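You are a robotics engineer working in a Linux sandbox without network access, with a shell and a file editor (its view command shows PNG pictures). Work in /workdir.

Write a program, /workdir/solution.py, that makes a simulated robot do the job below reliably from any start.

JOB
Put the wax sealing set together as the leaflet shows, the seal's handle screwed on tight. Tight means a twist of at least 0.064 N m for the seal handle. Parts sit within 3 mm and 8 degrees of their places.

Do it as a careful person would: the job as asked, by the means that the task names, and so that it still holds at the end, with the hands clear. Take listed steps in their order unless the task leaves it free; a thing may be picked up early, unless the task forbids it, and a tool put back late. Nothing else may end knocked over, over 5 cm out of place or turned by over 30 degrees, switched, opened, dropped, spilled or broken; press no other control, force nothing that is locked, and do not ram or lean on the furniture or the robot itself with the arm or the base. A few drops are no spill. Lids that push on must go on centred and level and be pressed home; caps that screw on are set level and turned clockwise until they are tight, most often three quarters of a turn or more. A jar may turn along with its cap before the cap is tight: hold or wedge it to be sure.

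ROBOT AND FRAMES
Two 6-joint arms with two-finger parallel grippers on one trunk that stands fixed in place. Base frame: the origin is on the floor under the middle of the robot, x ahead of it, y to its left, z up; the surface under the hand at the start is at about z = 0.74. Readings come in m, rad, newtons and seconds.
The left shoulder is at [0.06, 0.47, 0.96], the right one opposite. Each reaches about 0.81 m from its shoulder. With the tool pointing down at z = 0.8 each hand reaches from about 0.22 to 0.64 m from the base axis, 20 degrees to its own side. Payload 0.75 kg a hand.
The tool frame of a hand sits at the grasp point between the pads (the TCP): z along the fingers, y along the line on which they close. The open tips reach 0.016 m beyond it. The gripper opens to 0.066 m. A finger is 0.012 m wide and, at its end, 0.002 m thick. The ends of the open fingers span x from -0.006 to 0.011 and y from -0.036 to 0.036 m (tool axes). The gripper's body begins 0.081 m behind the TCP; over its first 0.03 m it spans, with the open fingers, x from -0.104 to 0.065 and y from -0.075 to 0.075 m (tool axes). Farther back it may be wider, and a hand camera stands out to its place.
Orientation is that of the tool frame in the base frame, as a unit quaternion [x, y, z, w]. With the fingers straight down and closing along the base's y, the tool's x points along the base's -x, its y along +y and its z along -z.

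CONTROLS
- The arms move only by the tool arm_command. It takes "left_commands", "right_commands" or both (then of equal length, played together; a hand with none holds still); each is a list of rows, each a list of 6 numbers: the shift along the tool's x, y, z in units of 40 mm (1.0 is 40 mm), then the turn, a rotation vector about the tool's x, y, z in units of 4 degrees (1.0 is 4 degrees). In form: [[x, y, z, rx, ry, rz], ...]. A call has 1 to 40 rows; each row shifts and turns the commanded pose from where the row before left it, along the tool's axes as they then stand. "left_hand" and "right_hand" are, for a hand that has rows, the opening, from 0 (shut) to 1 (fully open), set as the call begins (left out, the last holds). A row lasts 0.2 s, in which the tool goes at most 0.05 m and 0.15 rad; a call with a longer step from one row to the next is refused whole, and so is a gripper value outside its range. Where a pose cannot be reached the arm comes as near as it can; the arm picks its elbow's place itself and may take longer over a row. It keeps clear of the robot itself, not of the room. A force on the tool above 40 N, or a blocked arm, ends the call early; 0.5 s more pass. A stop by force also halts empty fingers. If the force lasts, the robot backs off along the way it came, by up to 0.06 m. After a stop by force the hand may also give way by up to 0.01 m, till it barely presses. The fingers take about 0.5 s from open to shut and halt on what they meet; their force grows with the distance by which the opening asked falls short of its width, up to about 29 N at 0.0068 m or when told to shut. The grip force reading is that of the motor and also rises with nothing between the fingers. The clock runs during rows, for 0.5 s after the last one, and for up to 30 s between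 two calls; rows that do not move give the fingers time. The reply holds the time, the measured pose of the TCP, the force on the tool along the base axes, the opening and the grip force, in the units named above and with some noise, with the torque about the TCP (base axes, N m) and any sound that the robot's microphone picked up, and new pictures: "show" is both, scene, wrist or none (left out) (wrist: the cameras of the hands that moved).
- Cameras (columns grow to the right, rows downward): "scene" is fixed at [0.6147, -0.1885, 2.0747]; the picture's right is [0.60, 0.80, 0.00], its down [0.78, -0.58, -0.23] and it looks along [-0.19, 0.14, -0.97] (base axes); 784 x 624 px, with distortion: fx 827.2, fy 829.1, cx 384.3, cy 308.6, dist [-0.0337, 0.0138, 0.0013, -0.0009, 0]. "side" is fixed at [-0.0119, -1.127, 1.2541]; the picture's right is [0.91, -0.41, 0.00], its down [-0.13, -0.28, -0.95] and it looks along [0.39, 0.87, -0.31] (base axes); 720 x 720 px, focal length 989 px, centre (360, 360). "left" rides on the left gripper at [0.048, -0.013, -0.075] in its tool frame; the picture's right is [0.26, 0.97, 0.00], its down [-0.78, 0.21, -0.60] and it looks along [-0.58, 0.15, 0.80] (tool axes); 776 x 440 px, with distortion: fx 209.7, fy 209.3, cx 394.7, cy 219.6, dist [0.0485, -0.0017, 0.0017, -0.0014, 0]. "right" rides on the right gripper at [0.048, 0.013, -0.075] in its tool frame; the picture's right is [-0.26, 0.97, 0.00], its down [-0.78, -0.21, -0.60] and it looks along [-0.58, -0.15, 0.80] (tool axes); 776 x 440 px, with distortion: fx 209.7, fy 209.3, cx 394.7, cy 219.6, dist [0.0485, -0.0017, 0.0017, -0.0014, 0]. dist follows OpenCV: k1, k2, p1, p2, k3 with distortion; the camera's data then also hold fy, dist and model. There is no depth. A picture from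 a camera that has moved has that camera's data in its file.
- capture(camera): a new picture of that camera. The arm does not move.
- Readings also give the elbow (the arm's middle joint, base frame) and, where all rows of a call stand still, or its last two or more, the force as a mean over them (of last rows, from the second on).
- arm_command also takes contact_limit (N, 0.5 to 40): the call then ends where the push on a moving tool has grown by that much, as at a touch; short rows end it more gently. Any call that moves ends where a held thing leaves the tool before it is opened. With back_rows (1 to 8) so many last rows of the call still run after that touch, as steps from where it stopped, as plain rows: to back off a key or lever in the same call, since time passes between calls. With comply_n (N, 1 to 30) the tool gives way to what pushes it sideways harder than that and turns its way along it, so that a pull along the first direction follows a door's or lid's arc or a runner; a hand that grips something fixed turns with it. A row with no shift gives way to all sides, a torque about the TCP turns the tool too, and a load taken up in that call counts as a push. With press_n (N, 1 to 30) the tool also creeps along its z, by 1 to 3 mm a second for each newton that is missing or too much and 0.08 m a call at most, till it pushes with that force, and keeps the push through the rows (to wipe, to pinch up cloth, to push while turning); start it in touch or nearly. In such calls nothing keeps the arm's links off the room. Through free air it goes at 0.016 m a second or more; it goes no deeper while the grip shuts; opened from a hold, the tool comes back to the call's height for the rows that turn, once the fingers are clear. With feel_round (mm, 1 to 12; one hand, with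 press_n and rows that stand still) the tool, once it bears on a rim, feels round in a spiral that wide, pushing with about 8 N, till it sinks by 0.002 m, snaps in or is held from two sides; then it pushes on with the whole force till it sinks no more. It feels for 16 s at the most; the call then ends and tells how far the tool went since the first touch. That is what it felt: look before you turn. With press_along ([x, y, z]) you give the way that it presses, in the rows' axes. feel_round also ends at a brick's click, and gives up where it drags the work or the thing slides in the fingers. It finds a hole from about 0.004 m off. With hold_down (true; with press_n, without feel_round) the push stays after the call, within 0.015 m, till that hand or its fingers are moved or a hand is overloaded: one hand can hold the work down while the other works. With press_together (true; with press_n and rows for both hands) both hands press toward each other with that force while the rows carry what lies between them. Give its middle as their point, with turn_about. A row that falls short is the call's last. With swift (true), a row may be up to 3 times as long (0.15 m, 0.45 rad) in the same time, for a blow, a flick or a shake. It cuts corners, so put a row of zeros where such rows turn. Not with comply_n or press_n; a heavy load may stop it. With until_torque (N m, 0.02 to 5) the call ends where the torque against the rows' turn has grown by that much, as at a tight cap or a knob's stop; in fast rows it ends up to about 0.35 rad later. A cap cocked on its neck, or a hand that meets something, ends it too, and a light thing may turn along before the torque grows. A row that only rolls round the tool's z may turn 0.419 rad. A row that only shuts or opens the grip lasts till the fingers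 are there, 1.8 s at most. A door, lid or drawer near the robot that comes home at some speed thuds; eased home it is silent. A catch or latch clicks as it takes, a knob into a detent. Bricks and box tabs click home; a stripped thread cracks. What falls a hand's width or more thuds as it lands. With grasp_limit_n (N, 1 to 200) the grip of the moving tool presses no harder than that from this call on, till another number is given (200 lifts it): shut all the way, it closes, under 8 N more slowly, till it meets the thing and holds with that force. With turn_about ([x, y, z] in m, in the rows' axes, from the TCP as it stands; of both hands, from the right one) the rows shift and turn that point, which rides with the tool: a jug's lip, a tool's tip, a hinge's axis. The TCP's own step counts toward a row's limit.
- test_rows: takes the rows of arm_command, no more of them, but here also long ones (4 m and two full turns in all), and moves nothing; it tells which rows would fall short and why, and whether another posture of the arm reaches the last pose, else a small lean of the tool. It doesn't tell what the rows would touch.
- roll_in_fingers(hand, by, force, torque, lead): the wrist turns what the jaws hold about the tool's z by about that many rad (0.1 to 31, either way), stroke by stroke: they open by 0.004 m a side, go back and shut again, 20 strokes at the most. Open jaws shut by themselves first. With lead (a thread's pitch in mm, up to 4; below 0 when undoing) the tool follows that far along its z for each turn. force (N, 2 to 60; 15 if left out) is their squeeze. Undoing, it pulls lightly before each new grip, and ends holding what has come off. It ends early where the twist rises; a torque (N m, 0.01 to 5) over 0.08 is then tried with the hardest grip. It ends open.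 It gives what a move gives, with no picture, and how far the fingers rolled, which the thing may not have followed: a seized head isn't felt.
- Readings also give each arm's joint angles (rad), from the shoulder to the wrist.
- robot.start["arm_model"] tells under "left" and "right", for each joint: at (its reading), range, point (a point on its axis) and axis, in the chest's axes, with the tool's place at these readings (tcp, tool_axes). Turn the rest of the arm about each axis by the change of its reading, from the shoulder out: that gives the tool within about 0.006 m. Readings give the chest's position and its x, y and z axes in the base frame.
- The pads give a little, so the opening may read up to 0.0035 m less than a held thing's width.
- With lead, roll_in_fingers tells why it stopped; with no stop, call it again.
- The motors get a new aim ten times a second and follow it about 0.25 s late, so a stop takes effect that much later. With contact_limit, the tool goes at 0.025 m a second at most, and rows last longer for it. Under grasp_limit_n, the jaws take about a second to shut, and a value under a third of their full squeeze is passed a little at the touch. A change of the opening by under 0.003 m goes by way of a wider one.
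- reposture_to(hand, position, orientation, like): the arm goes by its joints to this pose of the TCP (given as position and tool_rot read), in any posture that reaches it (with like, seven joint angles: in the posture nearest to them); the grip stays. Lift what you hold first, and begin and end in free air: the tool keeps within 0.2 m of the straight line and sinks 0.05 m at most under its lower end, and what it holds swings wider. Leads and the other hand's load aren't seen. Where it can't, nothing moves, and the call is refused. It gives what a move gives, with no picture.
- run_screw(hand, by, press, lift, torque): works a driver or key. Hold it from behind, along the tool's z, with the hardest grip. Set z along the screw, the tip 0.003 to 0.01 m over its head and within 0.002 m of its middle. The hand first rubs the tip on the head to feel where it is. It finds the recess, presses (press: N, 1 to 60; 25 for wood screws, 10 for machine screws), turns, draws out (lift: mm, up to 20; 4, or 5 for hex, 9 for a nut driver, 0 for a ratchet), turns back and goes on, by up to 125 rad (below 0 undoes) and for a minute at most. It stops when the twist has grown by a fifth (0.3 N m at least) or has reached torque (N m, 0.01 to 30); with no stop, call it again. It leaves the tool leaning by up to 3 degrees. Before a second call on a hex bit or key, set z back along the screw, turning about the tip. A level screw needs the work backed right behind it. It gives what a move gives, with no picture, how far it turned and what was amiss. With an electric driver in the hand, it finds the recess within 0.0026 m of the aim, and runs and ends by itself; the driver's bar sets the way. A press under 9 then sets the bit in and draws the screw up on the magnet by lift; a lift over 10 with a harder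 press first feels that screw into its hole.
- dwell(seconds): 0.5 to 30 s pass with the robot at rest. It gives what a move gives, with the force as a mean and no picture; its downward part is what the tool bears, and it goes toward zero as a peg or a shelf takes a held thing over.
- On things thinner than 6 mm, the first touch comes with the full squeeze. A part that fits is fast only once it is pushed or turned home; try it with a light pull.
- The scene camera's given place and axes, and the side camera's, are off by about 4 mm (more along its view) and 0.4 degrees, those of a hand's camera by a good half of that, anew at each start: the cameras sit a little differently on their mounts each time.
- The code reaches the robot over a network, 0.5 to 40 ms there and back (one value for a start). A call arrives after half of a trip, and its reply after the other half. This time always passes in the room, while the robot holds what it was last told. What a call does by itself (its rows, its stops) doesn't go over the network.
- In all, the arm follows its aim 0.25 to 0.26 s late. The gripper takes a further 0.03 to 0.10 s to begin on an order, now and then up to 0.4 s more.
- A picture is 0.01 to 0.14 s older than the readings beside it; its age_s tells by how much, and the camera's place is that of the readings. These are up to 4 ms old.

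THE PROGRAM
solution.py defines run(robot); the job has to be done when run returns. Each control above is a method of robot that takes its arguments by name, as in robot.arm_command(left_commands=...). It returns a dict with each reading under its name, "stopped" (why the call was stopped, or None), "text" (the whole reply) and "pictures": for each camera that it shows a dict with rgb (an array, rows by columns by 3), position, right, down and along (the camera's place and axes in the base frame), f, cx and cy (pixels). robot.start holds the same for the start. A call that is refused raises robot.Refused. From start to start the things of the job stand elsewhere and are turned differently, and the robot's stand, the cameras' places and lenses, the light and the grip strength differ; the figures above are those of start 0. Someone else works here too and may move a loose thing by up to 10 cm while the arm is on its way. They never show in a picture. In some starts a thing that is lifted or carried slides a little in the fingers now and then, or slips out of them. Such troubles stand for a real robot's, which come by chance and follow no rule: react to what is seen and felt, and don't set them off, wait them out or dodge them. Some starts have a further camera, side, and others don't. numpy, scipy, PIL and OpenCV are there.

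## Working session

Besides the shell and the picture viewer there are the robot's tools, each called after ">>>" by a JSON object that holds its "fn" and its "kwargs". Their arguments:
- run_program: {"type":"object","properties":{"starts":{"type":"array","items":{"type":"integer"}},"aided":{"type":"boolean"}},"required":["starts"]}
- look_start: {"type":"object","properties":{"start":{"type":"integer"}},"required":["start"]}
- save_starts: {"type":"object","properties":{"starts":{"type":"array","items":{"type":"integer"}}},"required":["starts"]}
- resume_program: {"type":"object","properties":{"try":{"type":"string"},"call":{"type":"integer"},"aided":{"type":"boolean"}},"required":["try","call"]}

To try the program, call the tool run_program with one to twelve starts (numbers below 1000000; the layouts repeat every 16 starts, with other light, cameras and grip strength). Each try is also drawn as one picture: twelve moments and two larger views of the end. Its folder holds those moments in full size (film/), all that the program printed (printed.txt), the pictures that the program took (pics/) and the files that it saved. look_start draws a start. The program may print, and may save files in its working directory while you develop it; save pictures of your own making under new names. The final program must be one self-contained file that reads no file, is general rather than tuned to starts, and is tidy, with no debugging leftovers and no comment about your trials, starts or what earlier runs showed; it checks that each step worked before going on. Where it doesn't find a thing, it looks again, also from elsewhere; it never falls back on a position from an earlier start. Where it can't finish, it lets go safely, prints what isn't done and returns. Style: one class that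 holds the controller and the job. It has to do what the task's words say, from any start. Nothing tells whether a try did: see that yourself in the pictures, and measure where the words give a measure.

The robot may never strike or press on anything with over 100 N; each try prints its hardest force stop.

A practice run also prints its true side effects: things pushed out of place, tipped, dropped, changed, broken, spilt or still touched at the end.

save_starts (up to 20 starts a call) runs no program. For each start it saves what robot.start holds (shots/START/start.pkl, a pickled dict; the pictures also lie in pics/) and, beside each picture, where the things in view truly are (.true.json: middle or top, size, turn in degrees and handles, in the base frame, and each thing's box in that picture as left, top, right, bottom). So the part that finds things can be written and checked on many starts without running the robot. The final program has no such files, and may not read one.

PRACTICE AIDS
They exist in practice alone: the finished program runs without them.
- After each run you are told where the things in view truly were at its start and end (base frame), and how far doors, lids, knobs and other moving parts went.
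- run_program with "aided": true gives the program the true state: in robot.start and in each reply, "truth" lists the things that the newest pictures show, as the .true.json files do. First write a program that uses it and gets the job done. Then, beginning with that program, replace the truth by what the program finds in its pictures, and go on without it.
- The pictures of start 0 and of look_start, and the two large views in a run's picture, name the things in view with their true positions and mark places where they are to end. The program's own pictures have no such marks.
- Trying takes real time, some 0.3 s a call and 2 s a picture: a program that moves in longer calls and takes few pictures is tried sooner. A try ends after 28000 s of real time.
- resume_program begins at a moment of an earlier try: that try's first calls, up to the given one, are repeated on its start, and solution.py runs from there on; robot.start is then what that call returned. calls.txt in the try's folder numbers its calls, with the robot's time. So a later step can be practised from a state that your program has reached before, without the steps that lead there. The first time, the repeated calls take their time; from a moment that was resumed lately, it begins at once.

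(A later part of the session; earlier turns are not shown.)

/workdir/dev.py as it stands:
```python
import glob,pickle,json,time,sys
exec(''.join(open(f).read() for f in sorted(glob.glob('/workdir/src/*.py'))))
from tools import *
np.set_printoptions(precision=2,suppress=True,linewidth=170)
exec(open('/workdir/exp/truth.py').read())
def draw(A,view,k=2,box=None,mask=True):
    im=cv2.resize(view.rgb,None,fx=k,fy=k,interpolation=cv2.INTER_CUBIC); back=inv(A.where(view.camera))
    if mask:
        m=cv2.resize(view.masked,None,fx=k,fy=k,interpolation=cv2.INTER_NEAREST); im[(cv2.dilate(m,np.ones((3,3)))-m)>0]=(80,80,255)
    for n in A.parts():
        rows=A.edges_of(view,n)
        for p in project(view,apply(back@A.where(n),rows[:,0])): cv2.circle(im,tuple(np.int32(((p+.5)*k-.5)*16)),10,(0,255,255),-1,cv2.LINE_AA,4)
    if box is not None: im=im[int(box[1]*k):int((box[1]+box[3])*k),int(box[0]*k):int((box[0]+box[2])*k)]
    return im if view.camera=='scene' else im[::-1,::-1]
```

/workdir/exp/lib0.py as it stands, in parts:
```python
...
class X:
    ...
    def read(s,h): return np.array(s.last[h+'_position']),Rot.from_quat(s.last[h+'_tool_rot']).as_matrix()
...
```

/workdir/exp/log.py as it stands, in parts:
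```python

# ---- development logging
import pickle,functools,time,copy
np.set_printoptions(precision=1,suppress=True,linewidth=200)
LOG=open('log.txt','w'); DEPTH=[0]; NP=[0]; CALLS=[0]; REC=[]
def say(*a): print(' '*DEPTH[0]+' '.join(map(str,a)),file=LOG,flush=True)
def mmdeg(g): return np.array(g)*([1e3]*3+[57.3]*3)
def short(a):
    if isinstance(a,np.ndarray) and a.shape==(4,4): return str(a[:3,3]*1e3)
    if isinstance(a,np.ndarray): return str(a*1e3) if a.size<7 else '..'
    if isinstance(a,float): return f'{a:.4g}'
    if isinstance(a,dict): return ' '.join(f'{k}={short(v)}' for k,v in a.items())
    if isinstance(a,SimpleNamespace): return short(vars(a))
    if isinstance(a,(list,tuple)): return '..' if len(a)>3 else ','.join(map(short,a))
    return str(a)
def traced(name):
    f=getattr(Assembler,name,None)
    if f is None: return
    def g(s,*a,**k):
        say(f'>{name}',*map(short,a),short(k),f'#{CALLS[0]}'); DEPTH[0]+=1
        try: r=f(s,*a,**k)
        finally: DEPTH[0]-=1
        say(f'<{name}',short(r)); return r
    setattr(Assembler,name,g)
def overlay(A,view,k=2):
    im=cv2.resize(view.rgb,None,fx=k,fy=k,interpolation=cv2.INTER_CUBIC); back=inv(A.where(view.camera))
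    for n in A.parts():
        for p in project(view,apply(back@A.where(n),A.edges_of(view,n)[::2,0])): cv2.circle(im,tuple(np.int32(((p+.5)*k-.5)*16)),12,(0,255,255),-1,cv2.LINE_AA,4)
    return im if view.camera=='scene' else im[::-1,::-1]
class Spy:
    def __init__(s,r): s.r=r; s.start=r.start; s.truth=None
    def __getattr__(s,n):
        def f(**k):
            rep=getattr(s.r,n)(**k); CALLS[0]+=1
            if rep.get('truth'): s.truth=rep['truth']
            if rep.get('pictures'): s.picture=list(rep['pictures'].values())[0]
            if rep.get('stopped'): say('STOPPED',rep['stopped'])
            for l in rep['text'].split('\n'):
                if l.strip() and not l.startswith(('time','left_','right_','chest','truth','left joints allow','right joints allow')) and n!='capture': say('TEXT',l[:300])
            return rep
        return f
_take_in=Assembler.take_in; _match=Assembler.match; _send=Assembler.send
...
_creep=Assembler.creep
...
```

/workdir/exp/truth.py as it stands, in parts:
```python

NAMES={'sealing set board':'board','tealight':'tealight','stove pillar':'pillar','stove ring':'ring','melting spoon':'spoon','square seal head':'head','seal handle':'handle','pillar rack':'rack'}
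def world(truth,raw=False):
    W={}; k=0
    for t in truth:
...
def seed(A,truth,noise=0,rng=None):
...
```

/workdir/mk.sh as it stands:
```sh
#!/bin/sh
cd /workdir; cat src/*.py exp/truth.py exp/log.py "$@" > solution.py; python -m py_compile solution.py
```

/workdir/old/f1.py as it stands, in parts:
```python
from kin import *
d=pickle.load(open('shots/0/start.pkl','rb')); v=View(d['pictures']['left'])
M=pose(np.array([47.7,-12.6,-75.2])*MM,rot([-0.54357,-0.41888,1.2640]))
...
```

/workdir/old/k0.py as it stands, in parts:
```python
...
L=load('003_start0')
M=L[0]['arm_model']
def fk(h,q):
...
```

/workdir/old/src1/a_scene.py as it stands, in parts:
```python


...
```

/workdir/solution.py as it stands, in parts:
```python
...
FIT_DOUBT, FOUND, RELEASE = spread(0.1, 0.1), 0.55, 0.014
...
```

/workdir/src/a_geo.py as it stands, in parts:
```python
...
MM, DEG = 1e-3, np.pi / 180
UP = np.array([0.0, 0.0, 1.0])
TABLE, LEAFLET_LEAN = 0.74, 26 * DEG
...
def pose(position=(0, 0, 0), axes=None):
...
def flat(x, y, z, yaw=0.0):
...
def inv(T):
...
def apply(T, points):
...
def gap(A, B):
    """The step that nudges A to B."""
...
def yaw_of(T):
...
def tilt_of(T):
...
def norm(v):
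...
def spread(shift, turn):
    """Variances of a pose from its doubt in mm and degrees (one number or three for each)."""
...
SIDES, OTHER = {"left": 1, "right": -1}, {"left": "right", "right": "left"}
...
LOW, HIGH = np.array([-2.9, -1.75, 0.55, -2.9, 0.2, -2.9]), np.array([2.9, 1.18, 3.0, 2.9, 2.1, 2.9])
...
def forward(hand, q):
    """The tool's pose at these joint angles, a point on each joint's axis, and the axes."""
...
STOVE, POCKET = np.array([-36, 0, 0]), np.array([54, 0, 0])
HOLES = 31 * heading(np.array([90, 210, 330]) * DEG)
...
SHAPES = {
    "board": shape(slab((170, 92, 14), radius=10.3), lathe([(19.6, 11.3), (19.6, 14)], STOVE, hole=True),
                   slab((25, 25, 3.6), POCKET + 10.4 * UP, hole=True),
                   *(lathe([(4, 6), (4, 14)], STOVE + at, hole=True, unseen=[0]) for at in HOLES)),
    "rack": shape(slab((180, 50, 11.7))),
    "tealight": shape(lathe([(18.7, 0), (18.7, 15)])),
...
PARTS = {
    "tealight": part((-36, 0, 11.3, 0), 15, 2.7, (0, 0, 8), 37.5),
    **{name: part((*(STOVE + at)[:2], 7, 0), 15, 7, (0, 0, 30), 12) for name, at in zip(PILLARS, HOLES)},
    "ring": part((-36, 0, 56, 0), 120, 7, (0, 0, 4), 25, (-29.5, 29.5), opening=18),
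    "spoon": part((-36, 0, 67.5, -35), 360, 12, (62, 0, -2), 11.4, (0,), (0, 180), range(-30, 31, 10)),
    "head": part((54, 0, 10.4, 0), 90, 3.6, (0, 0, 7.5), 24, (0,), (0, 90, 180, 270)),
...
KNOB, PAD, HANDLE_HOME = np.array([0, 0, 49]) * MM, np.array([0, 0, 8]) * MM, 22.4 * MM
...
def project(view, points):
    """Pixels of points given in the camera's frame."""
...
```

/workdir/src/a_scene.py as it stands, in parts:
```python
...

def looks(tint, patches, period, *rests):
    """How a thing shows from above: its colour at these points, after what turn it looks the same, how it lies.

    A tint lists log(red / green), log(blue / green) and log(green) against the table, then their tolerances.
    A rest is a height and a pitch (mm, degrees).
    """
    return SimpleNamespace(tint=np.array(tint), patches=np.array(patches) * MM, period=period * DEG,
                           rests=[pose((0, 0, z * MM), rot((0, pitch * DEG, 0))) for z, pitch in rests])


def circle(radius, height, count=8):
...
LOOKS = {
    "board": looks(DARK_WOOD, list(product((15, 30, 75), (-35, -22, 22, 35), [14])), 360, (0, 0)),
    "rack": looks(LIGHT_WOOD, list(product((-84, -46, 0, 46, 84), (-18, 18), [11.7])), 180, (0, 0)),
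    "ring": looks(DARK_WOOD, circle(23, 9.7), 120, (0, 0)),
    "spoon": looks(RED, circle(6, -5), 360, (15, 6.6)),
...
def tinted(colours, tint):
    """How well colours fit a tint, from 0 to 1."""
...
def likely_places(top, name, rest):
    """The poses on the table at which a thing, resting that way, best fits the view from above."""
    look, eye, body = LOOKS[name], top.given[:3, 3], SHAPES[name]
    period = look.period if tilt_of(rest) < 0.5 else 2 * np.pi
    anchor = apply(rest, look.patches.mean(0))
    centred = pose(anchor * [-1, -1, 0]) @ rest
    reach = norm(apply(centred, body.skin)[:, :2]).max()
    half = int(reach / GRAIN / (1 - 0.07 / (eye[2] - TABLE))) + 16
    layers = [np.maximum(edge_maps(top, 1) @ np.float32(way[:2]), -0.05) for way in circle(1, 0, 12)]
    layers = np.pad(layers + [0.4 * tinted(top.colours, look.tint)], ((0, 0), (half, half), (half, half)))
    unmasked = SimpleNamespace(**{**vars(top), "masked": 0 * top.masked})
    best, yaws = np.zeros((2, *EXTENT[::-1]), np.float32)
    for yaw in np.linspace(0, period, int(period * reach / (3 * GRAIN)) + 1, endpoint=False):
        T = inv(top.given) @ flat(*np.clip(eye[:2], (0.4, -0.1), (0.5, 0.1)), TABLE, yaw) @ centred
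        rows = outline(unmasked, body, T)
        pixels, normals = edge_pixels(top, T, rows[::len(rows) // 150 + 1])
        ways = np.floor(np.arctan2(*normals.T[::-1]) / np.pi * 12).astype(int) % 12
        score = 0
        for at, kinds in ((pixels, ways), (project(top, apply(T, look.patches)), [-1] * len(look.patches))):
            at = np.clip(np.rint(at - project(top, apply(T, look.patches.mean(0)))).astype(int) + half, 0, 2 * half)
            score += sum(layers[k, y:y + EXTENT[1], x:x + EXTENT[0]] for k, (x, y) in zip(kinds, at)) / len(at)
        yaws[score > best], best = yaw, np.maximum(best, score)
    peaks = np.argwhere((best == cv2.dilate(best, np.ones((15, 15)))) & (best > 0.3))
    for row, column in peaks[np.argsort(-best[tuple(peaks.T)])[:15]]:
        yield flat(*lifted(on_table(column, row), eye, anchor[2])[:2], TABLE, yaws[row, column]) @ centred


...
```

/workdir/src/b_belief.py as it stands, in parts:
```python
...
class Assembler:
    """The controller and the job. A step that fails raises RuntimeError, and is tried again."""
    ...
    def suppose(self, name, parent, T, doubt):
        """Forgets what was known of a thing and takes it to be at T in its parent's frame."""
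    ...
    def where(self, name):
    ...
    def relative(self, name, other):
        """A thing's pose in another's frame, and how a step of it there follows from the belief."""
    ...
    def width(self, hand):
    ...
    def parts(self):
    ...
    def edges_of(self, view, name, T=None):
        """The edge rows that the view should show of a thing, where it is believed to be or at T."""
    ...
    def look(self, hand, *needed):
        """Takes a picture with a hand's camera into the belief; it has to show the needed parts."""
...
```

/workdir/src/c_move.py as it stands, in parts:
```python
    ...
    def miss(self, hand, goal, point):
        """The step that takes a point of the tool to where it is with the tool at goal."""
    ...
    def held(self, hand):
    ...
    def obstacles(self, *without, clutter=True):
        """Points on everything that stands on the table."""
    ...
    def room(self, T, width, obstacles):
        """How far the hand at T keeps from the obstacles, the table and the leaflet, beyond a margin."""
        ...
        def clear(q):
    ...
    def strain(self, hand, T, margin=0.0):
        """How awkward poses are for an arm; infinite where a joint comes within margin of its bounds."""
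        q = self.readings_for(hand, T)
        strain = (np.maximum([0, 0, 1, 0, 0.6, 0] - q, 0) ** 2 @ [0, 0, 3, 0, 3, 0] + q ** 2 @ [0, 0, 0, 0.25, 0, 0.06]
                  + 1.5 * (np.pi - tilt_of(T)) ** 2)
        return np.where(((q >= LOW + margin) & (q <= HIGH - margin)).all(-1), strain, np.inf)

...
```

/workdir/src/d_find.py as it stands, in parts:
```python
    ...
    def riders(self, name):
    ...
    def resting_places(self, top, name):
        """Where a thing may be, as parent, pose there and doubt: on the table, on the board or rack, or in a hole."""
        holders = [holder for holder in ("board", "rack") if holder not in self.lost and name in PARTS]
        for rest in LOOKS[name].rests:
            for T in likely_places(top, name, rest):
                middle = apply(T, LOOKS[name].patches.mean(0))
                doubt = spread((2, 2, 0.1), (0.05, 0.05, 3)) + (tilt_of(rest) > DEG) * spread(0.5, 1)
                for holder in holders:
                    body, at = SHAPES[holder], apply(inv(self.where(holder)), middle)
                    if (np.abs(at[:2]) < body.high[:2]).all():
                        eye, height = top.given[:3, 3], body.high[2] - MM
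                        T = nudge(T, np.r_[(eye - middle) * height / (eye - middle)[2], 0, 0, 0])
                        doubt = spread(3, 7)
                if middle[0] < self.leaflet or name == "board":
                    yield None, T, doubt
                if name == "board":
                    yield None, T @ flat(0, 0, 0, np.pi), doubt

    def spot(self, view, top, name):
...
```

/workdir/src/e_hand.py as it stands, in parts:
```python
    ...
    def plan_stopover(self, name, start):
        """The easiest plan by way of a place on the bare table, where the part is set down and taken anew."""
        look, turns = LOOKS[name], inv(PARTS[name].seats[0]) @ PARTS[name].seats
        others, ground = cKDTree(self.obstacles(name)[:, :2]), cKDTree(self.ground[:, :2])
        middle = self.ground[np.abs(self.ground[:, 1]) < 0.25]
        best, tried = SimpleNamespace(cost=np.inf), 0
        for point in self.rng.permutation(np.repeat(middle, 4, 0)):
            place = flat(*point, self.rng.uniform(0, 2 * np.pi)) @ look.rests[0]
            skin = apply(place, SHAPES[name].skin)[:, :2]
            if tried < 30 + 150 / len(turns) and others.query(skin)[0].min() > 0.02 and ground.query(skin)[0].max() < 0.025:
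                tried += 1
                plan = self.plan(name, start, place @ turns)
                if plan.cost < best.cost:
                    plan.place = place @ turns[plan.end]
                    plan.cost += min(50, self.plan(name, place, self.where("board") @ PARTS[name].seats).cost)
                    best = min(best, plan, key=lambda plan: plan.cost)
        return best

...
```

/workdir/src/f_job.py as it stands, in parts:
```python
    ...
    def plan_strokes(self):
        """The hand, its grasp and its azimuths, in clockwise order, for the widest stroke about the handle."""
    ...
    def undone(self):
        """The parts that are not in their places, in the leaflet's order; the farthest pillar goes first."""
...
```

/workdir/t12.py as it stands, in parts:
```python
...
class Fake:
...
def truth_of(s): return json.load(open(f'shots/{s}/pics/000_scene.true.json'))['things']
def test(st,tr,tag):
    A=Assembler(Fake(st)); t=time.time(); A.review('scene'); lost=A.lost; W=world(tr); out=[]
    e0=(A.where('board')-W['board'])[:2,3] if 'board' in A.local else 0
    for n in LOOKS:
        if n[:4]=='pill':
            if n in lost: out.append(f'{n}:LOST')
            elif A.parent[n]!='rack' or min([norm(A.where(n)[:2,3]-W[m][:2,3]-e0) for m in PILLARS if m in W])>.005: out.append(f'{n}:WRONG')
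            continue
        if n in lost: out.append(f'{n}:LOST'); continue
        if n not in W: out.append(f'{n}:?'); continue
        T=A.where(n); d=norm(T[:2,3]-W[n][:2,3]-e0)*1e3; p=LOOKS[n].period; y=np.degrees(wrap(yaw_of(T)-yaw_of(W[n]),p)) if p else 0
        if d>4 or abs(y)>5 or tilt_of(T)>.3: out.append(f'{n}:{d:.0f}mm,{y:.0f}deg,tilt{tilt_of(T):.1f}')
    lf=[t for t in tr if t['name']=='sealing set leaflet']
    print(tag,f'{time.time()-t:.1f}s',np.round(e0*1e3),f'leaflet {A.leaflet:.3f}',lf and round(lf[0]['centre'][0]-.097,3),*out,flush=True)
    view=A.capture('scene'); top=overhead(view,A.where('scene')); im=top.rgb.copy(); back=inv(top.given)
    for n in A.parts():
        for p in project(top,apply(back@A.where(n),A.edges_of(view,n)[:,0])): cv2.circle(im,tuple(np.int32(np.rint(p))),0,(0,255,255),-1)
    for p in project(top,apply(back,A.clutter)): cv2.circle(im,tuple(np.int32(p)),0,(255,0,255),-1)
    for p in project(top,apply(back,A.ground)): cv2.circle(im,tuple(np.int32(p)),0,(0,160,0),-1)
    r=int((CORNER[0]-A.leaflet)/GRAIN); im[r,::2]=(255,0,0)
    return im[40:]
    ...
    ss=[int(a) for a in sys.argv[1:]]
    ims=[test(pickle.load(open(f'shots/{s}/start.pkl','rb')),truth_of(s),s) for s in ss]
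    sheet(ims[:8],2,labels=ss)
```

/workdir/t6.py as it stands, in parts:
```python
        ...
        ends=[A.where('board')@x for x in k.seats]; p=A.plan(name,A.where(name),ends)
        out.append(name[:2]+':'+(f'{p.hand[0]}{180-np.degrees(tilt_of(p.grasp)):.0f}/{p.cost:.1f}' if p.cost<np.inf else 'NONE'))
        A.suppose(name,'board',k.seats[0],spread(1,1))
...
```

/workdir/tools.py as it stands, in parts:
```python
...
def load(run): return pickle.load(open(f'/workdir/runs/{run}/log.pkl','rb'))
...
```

View /workdir/v/a.png

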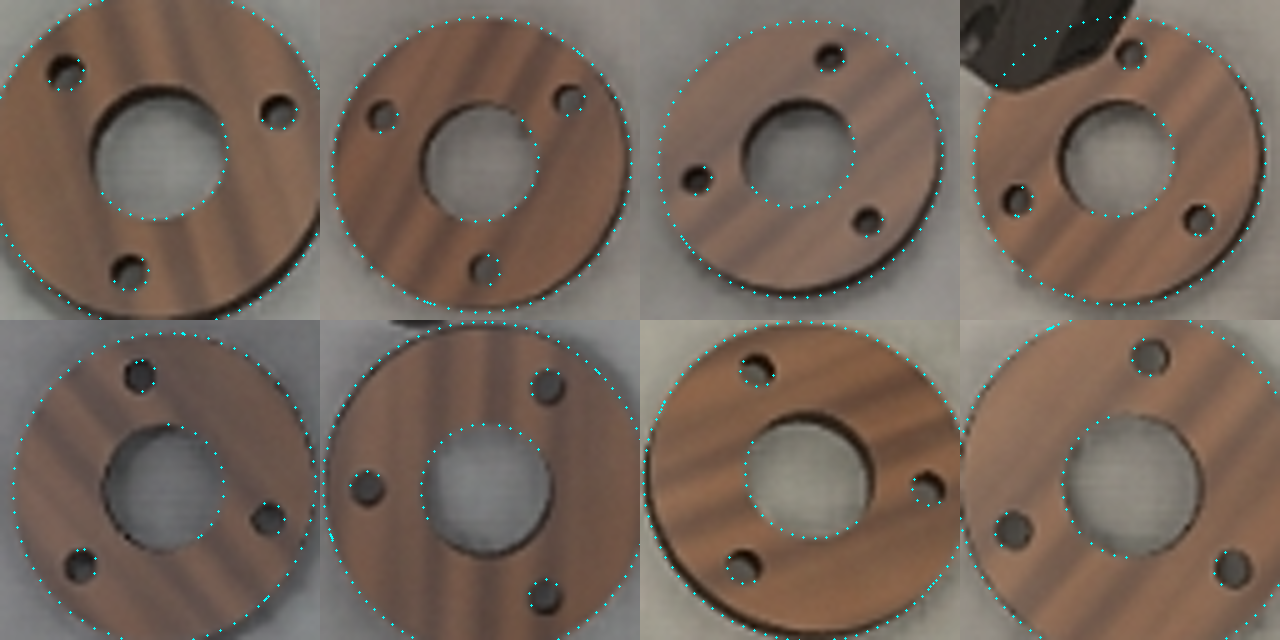

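```bash
cd /workdir; export OMP_NUM_THREADS=1 OPENBLAS_NUM_THREADS=1; python - <<'EOF'
def sub(path,a,b,n=1):
    s=open(path).read(); assert s.count(a)>=1,(path,a); open(path,'w').write(s.replace(a,b))
sub('src/a_scene.py','def looks(tint, patches, period, *rests):','def looks(tint, patches, period, *rests, gaps=()):')
sub('src/a_scene.py','''    A rest is a height and a pitch (mm, degrees).
''','''    A rest is a height and a pitch (mm, degrees). Gaps are points at which it has another colour.
''')
sub('src/a_scene.py','''patches=np.array(patches) * MM, period=period * DEG,
                           rests=''','''patches=np.array(patches) * MM, gaps=np.reshape(gaps, (-1, 3)) * MM,
                           period=period * DEG, rests=''')
sub('src/a_scene.py','''(-35, -22, 22, 35), [14])), 360, (0, 0)),''','''(-35, -22, 22, 35), [14])), 360, (0, 0),
                   gaps=STOVE + circle(10, 12)),''')
sub('src/a_scene.py','''circle(23, 9.7), 120, (0, 0)),''','''circle(23, 9.7), 120, (0, 0), gaps=HOLES + 8 * UP),''')
sub('src/a_scene.py','''    layers = np.pad(layers + [0.4 * tinted(top.colours, look.tint)], ((0, 0), (half, half), (half, half)))
''','''    colour = tinted(top.colours, look.tint)
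    layers = np.pad(layers + [0.4 * colour, -0.2 * cv2.blur(colour, (3, 3))], ((0, 0), (half, half), (half, half)))
''')
sub('src/a_scene.py','''        score = 0
        for at, kinds in ((pixels, ways), (project(top, apply(T, look.patches)), [-1] * len(look.patches))):
''','''        patches, gaps = (project(top, apply(T, points)) for points in (look.patches, look.gaps))
        score = 0
        for at, kinds in ((pixels, ways), (patches, [12] * len(patches)), (gaps, [13] * len(gaps))):
''')
sub('src/a_scene.py','for k, (x, y) in zip(kinds, at)) / len(at)','for k, (x, y) in zip(kinds, at)) / max(1, len(at))')
sub('src/d_find.py','''                if middle[0] < self.leaflet or name == "board":
                    yield None, T, doubt
                if name == "board":
                    yield None, T @ flat(0, 0, 0, np.pi), doubt
''','''                if name == "board" and self.riders(name) and T[:3, 0] @ self.where(name)[:3, 0] < 0:
                    T = T @ flat(0, 0, 0, np.pi)
                if middle[0] < self.leaflet or name == "board":
                    yield None, T, doubt
''')
open('exp/log.py','w').write('''

# ---- development logging
import pickle,functools,time,copy,traceback,builtins
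np.set_printoptions(precision=1,suppress=True,linewidth=200)
LOG=open('log.txt','w'); DEPTH=[0]; NP=[0]; CALLS=[0]; REC=[]; NOTES=[]; T0=time.time(); SIM=[0]
def say(*a): builtins.print(' '*DEPTH[0]+' '.join(map(str,a)),file=LOG,flush=True)
def print(*a): builtins.print(*a,f'[P{NP[0]}]'); say('PRINT',*a)
def mmdeg(g): return np.array(g)*([1e3]*3+[57.3]*3)
def short(a):
    if isinstance(a,np.ndarray) and a.shape==(4,4): return str(a[:3,3]*1e3)+f'/{np.degrees(yaw_of(a)):.0f}/{np.degrees(tilt_of(a)):.0f}'
    if isinstance(a,np.ndarray): return str(a*1e3) if a.size<7 else f'..{len(a)}'
    if isinstance(a,float): return f'{a:.4g}'
    if isinstance(a,dict): return ' '.join(f'{k}={short(v)}' for k,v in a.items())
    if isinstance(a,SimpleNamespace): return '..' if hasattr(a,'rgb') else short(vars(a))
    if isinstance(a,(list,tuple)): return '..' if len(a)>3 else ','.join(map(short,a))
    return str(a)
def traced(name):
    f=getattr(Assembler,name)
    def g(s,*a,**k):
        say(f'>{name}',*map(short,a),short(k),f'#{CALLS[0]} t{SIM[0]:.0f}/{time.time()-T0:.0f}'); DEPTH[0]+=1
        try: r=f(s,*a,**k)
        finally: DEPTH[0]-=1
        if r is not None: say(f'<{name}',short(r))
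        return r
    setattr(Assembler,name,g)
def overlay(A,view,k=2):
    im=cv2.resize(view.rgb,None,fx=k,fy=k,interpolation=cv2.INTER_CUBIC); back=inv(A.where(view.camera))
    for n in A.parts():
        for p in project(view,apply(back@A.where(n),A.edges_of(view,n)[::2,0])): cv2.circle(im,tuple(np.int32(((p+.5)*k-.5)*16)),12,(0,255,255),-1,cv2.LINE_AA,4)
    return im if view.camera=='scene' else im[::-1,::-1]
class Spy:
    def __init__(s,r): s.r=r; s.start=r.start; s.truth=None; s.Refused=r.Refused
    def __getattr__(s,n):
        def f(**k):
            rep=getattr(s.r,n)(**k); CALLS[0]+=1; SIM[0]=rep.get('time',SIM[0])
            if rep.get('truth'): s.truth=rep['truth']
            if rep.get('stopped'): say('STOPPED',rep['stopped'])
            for l in rep['text'].split('\\n'):
                if l.strip() and not l.startswith(('time','left_','right_','chest','truth','left joints allow','right joints allow')) and n!='capture': say('TEXT',l[:300])
            return rep
        return f
_take_in=Assembler.take_in; _measure=Assembler.measure; _accept=Assembler.accept; _send=Assembler.send; _creep=Assembler.creep; _spot=Assembler.spot; _follow=Assembler.follow; _plan=Assembler.plan; _init=Assembler.__init__; _finish=Assembler.finish
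def tag(name): return name[:3]+(name[-1] if name[-1].isdigit() else "")
def measure(s,view,name,rows,extra=NO_DOUBT):
    r=_measure(s,view,name,rows,extra); NOTES.append((f'{tag(name)}/{len(rows)}:' if extra is NO_DOUBT else '+')+f'{r.share*100:.0f}'); return r
def accept(s,view,name,fit):
    d=gap(s.relative(name,view.camera)[0],fit.pose); _accept(s,view,name,fit)
    if norm(d[:3])>2.5*MM or fit.extra.any(): NOTES.append(f'({norm(d[:3])*1e3:.0f}mm{"W" if fit.extra.any() else ""})')
def state_of(s):
    state={k:copy.deepcopy(v) for k,v in vars(s).items() if k not in('robot','view','reply')}; state['reply']={k:v for k,v in s.reply.items() if k!='pictures'}; return state
def brief(T): return f'{T[:3,3]*1e3} ax{np.degrees(T[:2,2])} yaw{np.degrees(yaw_of(T)):.1f}'
def take_in(s,view,needed=()):
    NP[0]+=1
    pickle.dump((state_of(s),{**{k:(cv2.imencode('.png',v)[1] if k in('rgb','masked') else v) for k,v in vars(view).items() if k not in('tones','maps')},'needed':needed,'truth':s.robot.truth}),open(f'p{NP[0]:03d}.pkl','wb'))
    r=_take_in(s,view,needed)
    say(f'P{NP[0]} #{CALLS[0]}',' '.join(NOTES).replace(' +','+').replace(' (','(')); NOTES.clear()
    h=view.camera.split()[0]; n=s.held(h) if h in SIDES else None
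    if n: say('  held',n,brief(s.local[n]),'on board',brief(inv(s.where('board'))@s.where(n)),'w',s.width(h))
    for n in needed:
        if s.parent[n]=='board': say('  ',n,'on board',brief(s.local[n]),f'board {brief(s.where("board"))}' if n=='handle' else '')
    return r
def send(s,hand,aims,*a,**k):
    try: return _send(s,hand,aims,*a,**k)
    finally: REC.append((CALLS[0],hand,s.aim[hand].copy(),s.joints[hand].copy(),{k:v for k,v in s.reply.items() if k.startswith(hand)}))
def creep(s,hand,miss,point,*a,**k):
    p=apply(s.where(hand),point); r=_creep(s,hand,miss,point,*a,**k); R=s.reply
    say('c',miss[:3]*1e3,'went',(apply(s.where(hand),point)-p)*1e3,'F',np.array(R[hand+'_contact_force'])); return r
def follow(s,hand,path,still=0,push=0.,**k):
    _follow(s,hand,path,still,push,**k)
    if push:
        R=s.reply; T=forward(hand,s.joints[hand])[0]
        say('s',mmdeg(gap(T@pose(PAD),forward(hand,path[-1])[0]@pose(PAD))),'Fz',R[hand+'_contact_force'][2],'Tz %.0f'%(np.array(R[hand+'_ft_torque'])@T[:3,2]*1e3),'w',R[hand+'_grip_width'])
def spot(s,view,top,name):
    r=_spot(s,view,top,name); say('spot',name,r and (s.parent[name],brief(s.where(name)))); return r
def plan(s,name,start,ends):
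    r=_plan(s,name,start,ends)
    if DEPTH[0]<2: say('plan',name,short(r))
    return r
def init(s,robot): _init(s,Spy(robot))
def finish(s):
    _finish(s); pickle.dump(REC,open('log.pkl','wb')); pickle.dump(state_of(s),open('end.pkl','wb')); say('END',SIM[0],time.time()-T0)
Assembler.measure=measure; Assembler.accept=accept; Assembler.take_in=take_in; Assembler.send=send; Assembler.creep=creep; Assembler.spot=spot; Assembler.follow=follow; Assembler.plan=plan; Assembler.__init__=init; Assembler.finish=finish
for n in 'take put sink let_go grip settle screw plan_stopover plan_strokes survey fit stroke anchor recover align inspect set_down travel'.split(): traced(n)
''')
EOF
cat > t14.py <<'EOF'
# offline planner test on the true layouts
from dev import *
from t12 import Fake,truth_of
for s in map(int,sys.argv[1:]):
    st=pickle.load(open(f'shots/{s}/start.pkl','rb')); A=Assembler(Fake(st)); tr=truth_of(s); seed(A,tr); A.lost=set(SHAPES)-set(A.local)
    lf=[t for k in (s,s+16,s+32) if k<36 for t in truth_of(k) if t['name']=='sealing set leaflet']
    A.leaflet=lf[0]['centre'][0]-.105 if lf else max(.585,A.where('board')[0,3]+.06)
    A.ground=np.array([(x,y,TABLE) for x in np.arange(A.leaflet-.25,A.leaflet-.035,.015) for y in np.arange(-.3,.3,.015)])
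    out=[]; t=time.time()
    for n in A.undone():
        if n not in A.local: out.append(n+'?'); continue
        seats=A.where('board')@PARTS[n].seats; p=A.plan(n,A.where(n),seats); txt=f'{n[:3]}:{p.cost:.1f}'
        if p.cost>2.5:
            v=A.plan_stopover(n,A.where(n)); txt+=f'>{v.cost:.1f}'
            if v.cost+.5<p.cost: A.suppose(n,None,v.place,spread(1,1)); p=A.plan(n,A.where(n),seats); txt+=v.hand[0].upper()
        if p.cost<np.inf: txt+=f'{p.hand[0]}{180-np.degrees(tilt_of(p.grasp)):.0f}'
        A.suppose(n,'board',PARTS[n].seats[getattr(p,'end',0)],spread(1,1)); out.append(txt)
    try: h,g,az=A.plan_strokes(); out.append(f'screw {h[0]}{180-np.degrees(tilt_of(g)):.0f} {5*len(az)-5}')
    except Exception as e: out.append(repr(e))
    print(s,f'{time.time()-t:.0f}s',*out,flush=True)
EOF
(timeout 550 python t14.py $(seq 0 15) > v/o1.txt 2>&1 &  timeout 550 python t12.py 18 19 22 24 28 30 35 20 > v/o2.txt 2>&1; wait); cat v/o1.txt v/o2.txt
```

```text
0 6s tea:0.2l15 pil:0.5l15 pil:0.4l20 pil:0.1l10 rin:1.2r25 spo:0.6r15 hea:9.0>8.8r55 han:0.3r15 screw r30 110
1 2s tea:0.5l20 pil:1.0l25 pil:0.2l15 pil:0.6l20 rin:0.7r20 spo:0.4r10 hea:0.3r10 han:0.1r10 screw r15 130
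2 2s tea:0.4l20 pil:1.0l25 pil:0.2r15 pil:0.2l15 rin:0.5r20 spo:0.3r5 hea:0.3r10 han:2.0l40 screw r20 150
3 2s tea:0.2l15 pil:0.4l15 pil:0.1l5 pil:0.2l15 rin:0.5r20 spo:0.3r5 hea:0.1r5 han:1.3l30 screw r5 170
4 2s tea:1.3l30 pil:1.6l35 pil:0.5l20 pil:0.4r20 rin:0.7r20 spo:0.4r5 hea:0.4r15 han:0.2r15 screw r20 140
5 2s tea:0.7l25 pil:0.7l20 pil:0.5r20 pil:0.1l10 rin:0.4r15 spo:0.2r5 hea:0.3r15 han:1.5l35 screw r0 180
6 5s tea:inf>0.3Lr10 pil:0.2r15 pil:0.0r5 pil:0.1r10 rin:0.1r5 spo:0.1r0 hea:inf>0.1Lr0 han:1.0r30 screw r0 180
7 2s tea:0.3l15 pil:0.7l20 pil:0.1l10 pil:0.4l20 rin:1.3r30 spo:0.8r15 hea:0.6r15 han:1.6l30 screw r25 110
8 4s tea:1.6l35 pil:0.2r15 pil:0.2r10 pil:0.0r0 rin:0.1r5 spo:0.1r0 hea:1.9r35 han:3.7>0.5Lr20 screw r0 180
9 13s tea:0.3l15 pil:0.7l20 pil:0.2l15 pil:0.1l10 rin:2.9>3.3r45 spo:inf>1.1Rl10 hea:inf>0.2Rl5 han:0.3l15 screw l0 180
10 2s tea:0.8l25 pil:0.7r25 pil:0.6r25 pil:0.6l20 rin:0.3r15 spo:1.3r31 hea:0.3l5 han:0.2l15 screw l15 140
11 4s tea:1.2l30 pil:0.8r25 pil:0.5r20 pil:0.9l25 rin:0.2r15 spo:1.3r31 hea:inf>0.5Rl15 han:0.2l15 screw l30 120
12 7s tea:0.3l15 pil:0.7l20 pil:0.1l10 pil:0.2l15 rin:inf>50.0R spo:1.9r30 hea:10.0>2.2Lr30 han:0.9l25 screw l40 80
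13 7s tea:0.8l25 pil:1.5l35 pil:0.4l20 pil:0.9l25 rin:9.4>3.5Rr50 spo:1.6r30 hea:inf>50.1R han:2.4l45 screw r40 60
14 2s tea:0.8l25 pil:1.6l35 pil:0.4l20 pil:1.0l25 rin:1.9r35 spo:1.0r20 hea:2.0r35 han:2.5l45 screw r35 90
15 4s tea:0.7l25 pil:0.6r25 pil:0.1r10 pil:0.4l15 rin:0.3r15 spo:0.2r0 hea:inf>1.4Lr5 han:0.0r5 screw r0 180
18 22.9s [-5.  7.] leaflet 0.580 0.598 board:0mm,-180deg,tilt0.0 ring:LOST handle:LOST head:LOST
19 24.2s [4. 4.] leaflet 0.599 [] spoon:3mm,15deg,tilt0.1 tealight:LOST handle:397mm,0deg,tilt0.0
22 23.6s [1. 5.] leaflet 0.594 0.598 head:LOST
24 22.4s [ 0. -2.] leaflet 0.590 0.593 spoon:2mm,10deg,tilt0.1
28 21.6s [ 8. -0.] leaflet 0.650 [] spoon:LOST
30 22.4s [-6.  3.] leaflet 0.639 0.648 spoon:1mm,-12deg,tilt0.1
35 24.6s [-1. -7.] leaflet 0.590 [] spoon:6mm,8deg,tilt0.1 pillar 2:LOST pillar 3:LOST
20 24.6s [-1.  8.] leaflet 0.589 0.599
```

```bash
cd /workdir; export OMP_NUM_THREADS=1 OPENBLAS_NUM_THREADS=1; cat > t15.py <<'EOF'
from dev import *
from t12 import Fake,truth_of
for s,n in ((0,'head'),(12,'ring'),(13,'head'),(13,'ring'),(12,'head'),(9,'ring')):
    st=pickle.load(open(f'shots/{s}/start.pkl','rb')); A=Assembler(Fake(st)); tr=truth_of(s); seed(A,tr); A.lost=set(SHAPES)-set(A.local)
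    lf=[t for k in (s,s+16,s+32) if k<36 for t in truth_of(k) if t['name']=='sealing set leaflet']
    A.leaflet=lf[0]['centre'][0]-.105 if lf else max(.585,A.where('board')[0,3]+.06)
    for m in A.undone():
        if m==n: break
        A.suppose(m,'board',PARTS[m].seats[0],spread(1,1))
    k=PARTS[n]; ob=A.obstacles(n); seats=A.where('board')@k.seats
    print(s,n,'at',A.where(n)[:3,3],np.degrees(yaw_of(A.where(n))),'seat',seats[0][:3,3],np.degrees(yaw_of(seats[0])),'leaf',A.leaflet)
    for what,Ts,w in(('start',A.where(n)@k.grasps,k.opening),('seat',seats[0]@k.grasps,k.width+RELEASE)):
        for h in SIDES:
            c=A.strain(h,Ts,.06); o=np.argsort(c)[:6]
            print('  ',what,h,*[f'{c[i]:.1f}/l{180-np.degrees(tilt_of(Ts[i])):.0f}/az{np.degrees(np.arctan2(-Ts[i][1,0],-Ts[i][0,0])):.0f}/r{A.room(Ts[i],w,ob)*1e3:.0f}' for i in o if c[i]<np.inf])
EOF
python t15.py
```

```text
0 head at [ 0.46 -0.15  0.74] -77.0 seat [ 0.53 -0.05  0.75] -78.0 leaf 0.594
   start left
   start right 0.0/l0/az13/r6 0.0/l5/az13/r6 0.1/l10/az13/r6 0.1/l0/az103/r-6 0.1/l5/az103/r-6 0.1/l15/az13/r6
   seat left 1.5/l50/az-78/r-25 1.9/l55/az-78/r-21 2.4/l60/az-78/r-26
   seat right 0.3/l20/az12/r-6 0.3/l15/az12/r-6 0.4/l25/az12/r-6 0.5/l30/az12/r-6 0.7/l35/az12/r-5 0.9/l35/az102/r-6
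12 ring at [ 0.56 -0.23  0.74] 9.0 seat [0.56 0.09 0.8 ] -107.0 leaf 0.64
   start left
   start right 0.0/l0/az24/r-12 0.0/l0/az24/r3 0.0/l0/az39/r3 0.0/l0/az9/r-6 0.0/l5/az24/r-0 0.0/l0/az39/r-10
   seat left 0.1/l15/az-17/r10 0.2/l15/az-62/r12 0.2/l15/az-47/r12 0.2/l15/az-2/r12 0.2/l15/az-32/r10 0.2/l20/az-32/r10
   seat right 4.5/l70/az58/r-4
13 head at [ 0.49 -0.05  0.74] -76.0 seat [ 0.58 -0.04  0.75] -90.0 leaf 0.643
   start left 0.7/l35/az-76/r-14 0.9/l40/az-76/r-8 1.3/l45/az-76/r-8 1.7/l50/az-76/r-8 2.2/l55/az-76/r-8 2.7/l60/az-76/r-15
   start right 0.1/l10/az14/r6 0.1/l15/az14/r6 0.2/l20/az14/r6 0.3/l5/az14/r6 0.3/l15/az104/r-2 0.3/l10/az104/r-7
   seat left
   seat right
13 ring at [ 0.55 -0.15  0.74] -92.0 seat [0.58 0.05 0.8 ] -90.0 leaf 0.643
   start left
   start right 0.0/l5/az13/r2 0.0/l5/az58/r2 0.0/l5/az43/r2 0.0/l5/az-2/r2 0.0/l5/az28/r2 0.0/l5/az73/r2
   seat left 0.4/l25/az-30/r12 0.4/l25/az-60/r10 0.4/l25/az-45/r12 0.4/l25/az-15/r10 0.4/l30/az-45/r12 0.4/l30/az-30/r11
   seat right 1.4/l50/az60/r5 1.4/l50/az30/r4 1.4/l50/az45/r5 1.4/l50/az45/r5 1.9/l55/az30/r3 1.9/l55/az60/r3
12 head at [0.42 0.23 0.74] -89.0 seat [0.54 0.01 0.75] -107.0 leaf 0.64
   start left 0.0/l0/az1/r6 0.0/l5/az1/r6 0.1/l0/az-89/r-14 0.1/l5/az-89/r-14 0.1/l10/az1/r6 0.2/l10/az-89/r-13
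   start right
   seat left 0.5/l30/az-17/r-6 0.7/l35/az-17/r-5 0.9/l40/az-17/r-5 1.3/l45/az-17/r-5 1.7/l50/az-17/r-4 2.2/l55/az-17/r-2
   seat right 0.7/l30/az73/r1 0.7/l35/az73/r1 0.9/l40/az73/r1 1.2/l45/az73/r1 1.7/l50/az73/r1 2.1/l55/az73/r1
9 ring at [ 0.58 -0.07  0.74] -12.0 seat [0.55 0.08 0.8 ] 96.00000000000001 leaf 0.6020000000000001
   start left
   start right 0.3/l25/az48/r2 0.3/l25/az33/r-11 0.3/l25/az18/r-1 0.3/l20/az18/r-14 0.3/l25/az63/r2 0.3/l25/az33/r1
   seat left 0.1/l15/az-54/r10 0.1/l15/az-24/r12 0.1/l15/az-9/r13 0.1/l15/az-69/r13 0.2/l15/az-39/r10 0.2/l15/az-39/r12
   seat right 1.1/l45/az36/r8 1.1/l45/az51/r8 1.1/l45/az66/r10 1.2/l45/az51/r13 1.4/l50/az51/r6 1.4/l50/az66/r2
```

```bash
cd /workdir; export OMP_NUM_THREADS=1 OPENBLAS_NUM_THREADS=1; python - <<'EOF'
import pickle
st=pickle.load(open('shots/0/start.pkl','rb'))
print([j['range'] for j in (st['arm_model']['right']['joints'] if 'joints' in st['arm_model']['right'] else st['arm_model']['right'])])
def sub(path,a,b,n=1):
    s=open(path).read(); assert s.count(a)>=1,(path,a); open(path,'w').write(s.replace(a,b))
sub('src/c_move.py','infinite where a joint comes within margin of its bounds.','infinite out of reach, which ends margin short of a stretched elbow.')
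sub('src/c_move.py','((q >= LOW + margin) & (q <= HIGH - margin))','((q >= LOW + margin * np.array([1, 1, 1, 1, 0.5, 1])) & (q <= HIGH - 0.1 * margin))')
sub('src/e_hand.py','others.query(skin)[0].min() > 0.02 and','others.query(skin)[0].min() > 0.012 and')
sub('src/e_hand.py','''                    plan.cost += min(50, self.plan(name, place, self.where("board") @ PARTS[name].seats).cost)
''','''                    onward = self.plan(name, place, self.where("board") @ PARTS[name].seats).cost
                    plan.cost += onward if start is not None else min(onward, 50)
''')
EOF
(timeout 550 python t14.py $(seq 0 7) 15 > v/o1.txt 2>&1 &  timeout 550 python t14.py $(seq 8 14) > v/o2.txt 2>&1; wait); cat v/o1.txt v/o2.txt
```

```text
0 5s tea:0.2l15 pil:0.5l15 pil:0.4l20 pil:0.1l10 rin:1.2r25 spo:0.6r15 hea:9.0>8.8r55 han:0.3r15 screw r30 110
1 2s tea:0.5l20 pil:1.0l25 pil:0.2l15 pil:0.6l20 rin:0.7r20 spo:0.4r10 hea:0.3r10 han:0.1r10 screw r15 130
2 2s tea:0.4l20 pil:1.0l25 pil:0.2r15 pil:0.2l15 rin:0.5r20 spo:0.3r5 hea:0.3r10 han:2.0l40 screw r20 150
3 2s tea:0.2l15 pil:0.4l15 pil:0.1l5 pil:0.2l15 rin:0.5r20 spo:0.3r5 hea:0.1r5 han:1.3l30 screw r5 170
4 2s tea:1.3l30 pil:1.6l35 pil:0.5l20 pil:0.4r20 rin:0.7r20 spo:0.4r5 hea:0.4r15 han:0.2r15 screw r20 140
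5 2s tea:0.7l25 pil:0.7l20 pil:0.5r20 pil:0.1l10 rin:0.4r15 spo:0.2r5 hea:0.3r15 han:1.5l35 screw r0 180
6 6s tea:inf>0.3Lr10 pil:0.2r15 pil:0.0r5 pil:0.1r10 rin:0.1r5 spo:0.1r0 hea:inf>0.1Lr0 han:1.0r30 screw r0 180
7 2s tea:0.3l15 pil:0.7l20 pil:0.1l10 pil:0.4l20 rin:1.3r30 spo:0.8r15 hea:0.6r15 han:1.6l30 screw r25 110
15 3s tea:0.7l25 pil:0.6r25 pil:0.1r10 pil:0.4l15 rin:0.3r15 spo:0.2r0 hea:inf>1.4Lr5 han:0.0r5 screw r0 180
8 5s tea:1.6l35 pil:0.2r15 pil:0.2r10 pil:0.0r0 rin:0.1r5 spo:0.1r0 hea:1.9r35 han:3.7>0.5Lr20 screw r0 180
9 12s tea:0.3l15 pil:0.7l20 pil:0.2l15 pil:0.1l10 rin:2.9>3.3r45 spo:inf>1.1Rl10 hea:inf>0.2Rl5 han:0.3l15 screw l0 180
10 2s tea:0.8l25 pil:0.7r25 pil:0.6r25 pil:0.6l20 rin:0.3r15 spo:1.3r31 hea:0.3l5 han:0.2l15 screw l15 140
11 4s tea:1.2l30 pil:0.8r25 pil:0.5r20 pil:0.9l25 rin:0.2r15 spo:1.3r31 hea:inf>0.5Rl15 han:0.2l15 screw l30 120
12 8s tea:0.3l15 pil:0.7l20 pil:0.1l10 pil:0.2l15 rin:inf>50.0R spo:1.9r30 hea:10.0>2.2Lr30 han:0.9l25 screw l40 80
13 7s tea:0.8l25 pil:1.5l35 pil:0.4l20 pil:0.9l25 rin:9.4>3.5Rr50 spo:1.6r30 hea:inf>50.1R han:2.4l45 screw r40 60
14 2s tea:0.8l25 pil:1.6l35 pil:0.4l20 pil:1.0l25 rin:1.9r35 spo:1.0r20 hea:2.0r35 han:2.5l45 screw r35 90Traceback (most recent call last):
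  File "<stdin>", line 3, in <module>
TypeError: string indices must be integers, not 'str'
```

```bash
cd /workdir; export OMP_NUM_THREADS=1 OPENBLAS_NUM_THREADS=1; python - <<'EOF'
import pickle
st=pickle.load(open('shots/0/start.pkl','rb'))
print(str(st['arm_model']['right'])[:1200])
def sub(path,a,b,n=1):
    s=open(path).read(); assert s.count(a)>=1,(path,a); open(path,'w').write(s.replace(a,b))
sub('src/c_move.py','infinite where a joint comes within margin of its bounds.','infinite out of reach, which ends margin short of a stretched elbow.')
sub('src/c_move.py','((q >= LOW + margin) & (q <= HIGH - margin))','((q >= LOW + margin * np.array([1, 1, 1, 1, 0.5, 1])) & (q <= HIGH - 0.1 * margin))')
sub('src/e_hand.py','others.query(skin)[0].min() > 0.02 and','others.query(skin)[0].min() > 0.012 and')
sub('src/e_hand.py','''                    plan.cost += min(50, self.plan(name, place, self.where("board") @ PARTS[name].seats).cost)
''','''                    onward = self.plan(name, place, self.where("board") @ PARTS[name].seats).cost
                    plan.cost += onward if start is not None else min(onward, 50)
''')
EOF
(timeout 550 python t14.py $(seq 0 7) 15 > v/o1.txt 2>&1 &  timeout 550 python t14.py $(seq 8 14) > v/o2.txt 2>&1; wait); cat v/o1.txt v/o2.txt
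```

```text
{'at': [0.71489, 0.16162, 0.0, 1.5317, 0.00175, 1.46067, 0.71384], 'range': [[-3.05433, 3.05433], [-1.81514, 1.22173], [0.0, 0.0], [0.03491, 3.10669], [-3.05433, 3.05433], [-1.8326, 2.19911], [-3.05433, 3.05433]], 'point': [[0.06, -0.47, -0.0481], [0.06, -0.47, 0.0], [0.06, -0.47, 0.0], [0.1409, -0.3998, 0.2865], [0.2908, -0.2697, 0.262], [0.3657, -0.2046, 0.2498], [0.3646, -0.2054, 0.1451]], 'axis': [[0.0, 0.0, 1.0], [-0.6555, 0.7552, 0.0], [0.0, 0.0, 0.0], [-0.6555, 0.7552, 0.0], [0.7495, 0.6506, -0.1223], [-0.6554, 0.7553, 0.0017], [-0.0105, -0.007, -0.9999]], 'slides': [False, False, False, False, False, False, False], 'tcp': [0.3637, -0.206, 0.0501], 'tool_axes': [[-1.0, -0.0001, 0.0097], [-0.0001, 1.0, -0.007], [-0.0097, -0.007, -0.9999]]}
0 2s tea:0.2l15 pil:0.5l15 pil:0.4l20 pil:0.1l10 rin:1.2r25 spo:0.6r15 hea:1.4r25 han:0.3r15 screw r30 120
1 2s tea:0.5l20 pil:1.0l25 pil:0.2l15 pil:0.6l20 rin:0.7r20 spo:0.4r10 hea:0.3r10 han:0.1r10 screw r20 140
2 2s tea:0.4l20 pil:1.0l25 pil:0.2r15 pil:0.2l15 rin:0.5r20 spo:0.3r5 hea:0.3r10 han:2.0l40 screw r15 150
3 2s tea:0.2l15 pil:0.4l15 pil:0.1l5 pil:0.2l15 rin:0.5r20 spo:0.3r5 hea:0.1r5 han:1.3l30 screw r5 170
4 2s tea:1.2l25 pil:1.6l35 pil:0.5l20 pil:0.4r20 rin:0.7r20 spo:0.4r5 hea:0.4r15 han:0.2r15 screw r15 140
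5 2s tea:0.7l25 pil:0.7l20 pil:0.5r20 pil:0.1l10 rin:0.4r15 spo:0.2r5 hea:0.3r15 han:1.5l35 screw r0 180
6 9s tea:inf>0.3Lr10 pil:0.2r15 pil:0.0r5 pil:0.1r10 rin:0.1r5 spo:0.1r0 hea:inf>0.1Lr0 han:1.0r25 screw r0 180
7 2s tea:0.3l15 pil:0.7l20 pil:0.1l10 pil:0.4l20 rin:1.3r30 spo:0.8r15 hea:0.6r15 han:1.6l30 screw r25 120
15 4s tea:0.7l25 pil:0.6r25 pil:0.1r10 pil:0.4l15 rin:0.3r15 spo:0.2r0 hea:inf>1.4Lr5 han:0.0r5 screw r0 180
8 5s tea:1.6l35 pil:0.2r15 pil:0.2r10 pil:0.0r0 rin:0.1r5 spo:0.1r0 hea:1.8r30 han:3.1>0.5Lr20 screw r0 180
9 11s tea:0.3l15 pil:0.7l20 pil:0.2l15 pil:0.1l10 rin:2.9>3.0r45 spo:inf>1.1Rl11 hea:inf>0.2Rl5 han:0.3l15 screw l0 180
10 2s tea:0.8l25 pil:0.7r25 pil:0.6r25 pil:0.6l20 rin:0.3r15 spo:1.3r31 hea:0.3l5 han:0.2l15 screw l20 150
11 3s tea:1.2l30 pil:0.8r25 pil:0.5r20 pil:0.9l25 rin:0.2r15 spo:1.3r31 hea:inf>0.5Rl15 han:0.2l15 screw l30 130
12 8s tea:0.3l15 pil:0.7l20 pil:0.1l10 pil:0.2l15 rin:4.5>1.6Rl35 spo:1.9r30 hea:9.7>2.2Lr30 han:0.9l25 screw l40 90
13 8s tea:0.8l25 pil:1.4l30 pil:0.4l20 pil:0.9l25 rin:3.5>2.8Rr45 spo:1.6r30 hea:8.5>8.6r55 han:2.3l40 screw r40 80
14 2s tea:0.8l25 pil:1.6l35 pil:0.4l20 pil:1.0l25 rin:1.9r35 spo:1.0r20 hea:1.8r30 han:2.5l45 screw r35 100
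```

```bash
cd /workdir; ./mk.sh; ls runs | tail -3
```

```text
014_start1
015_start1
016_start1
```

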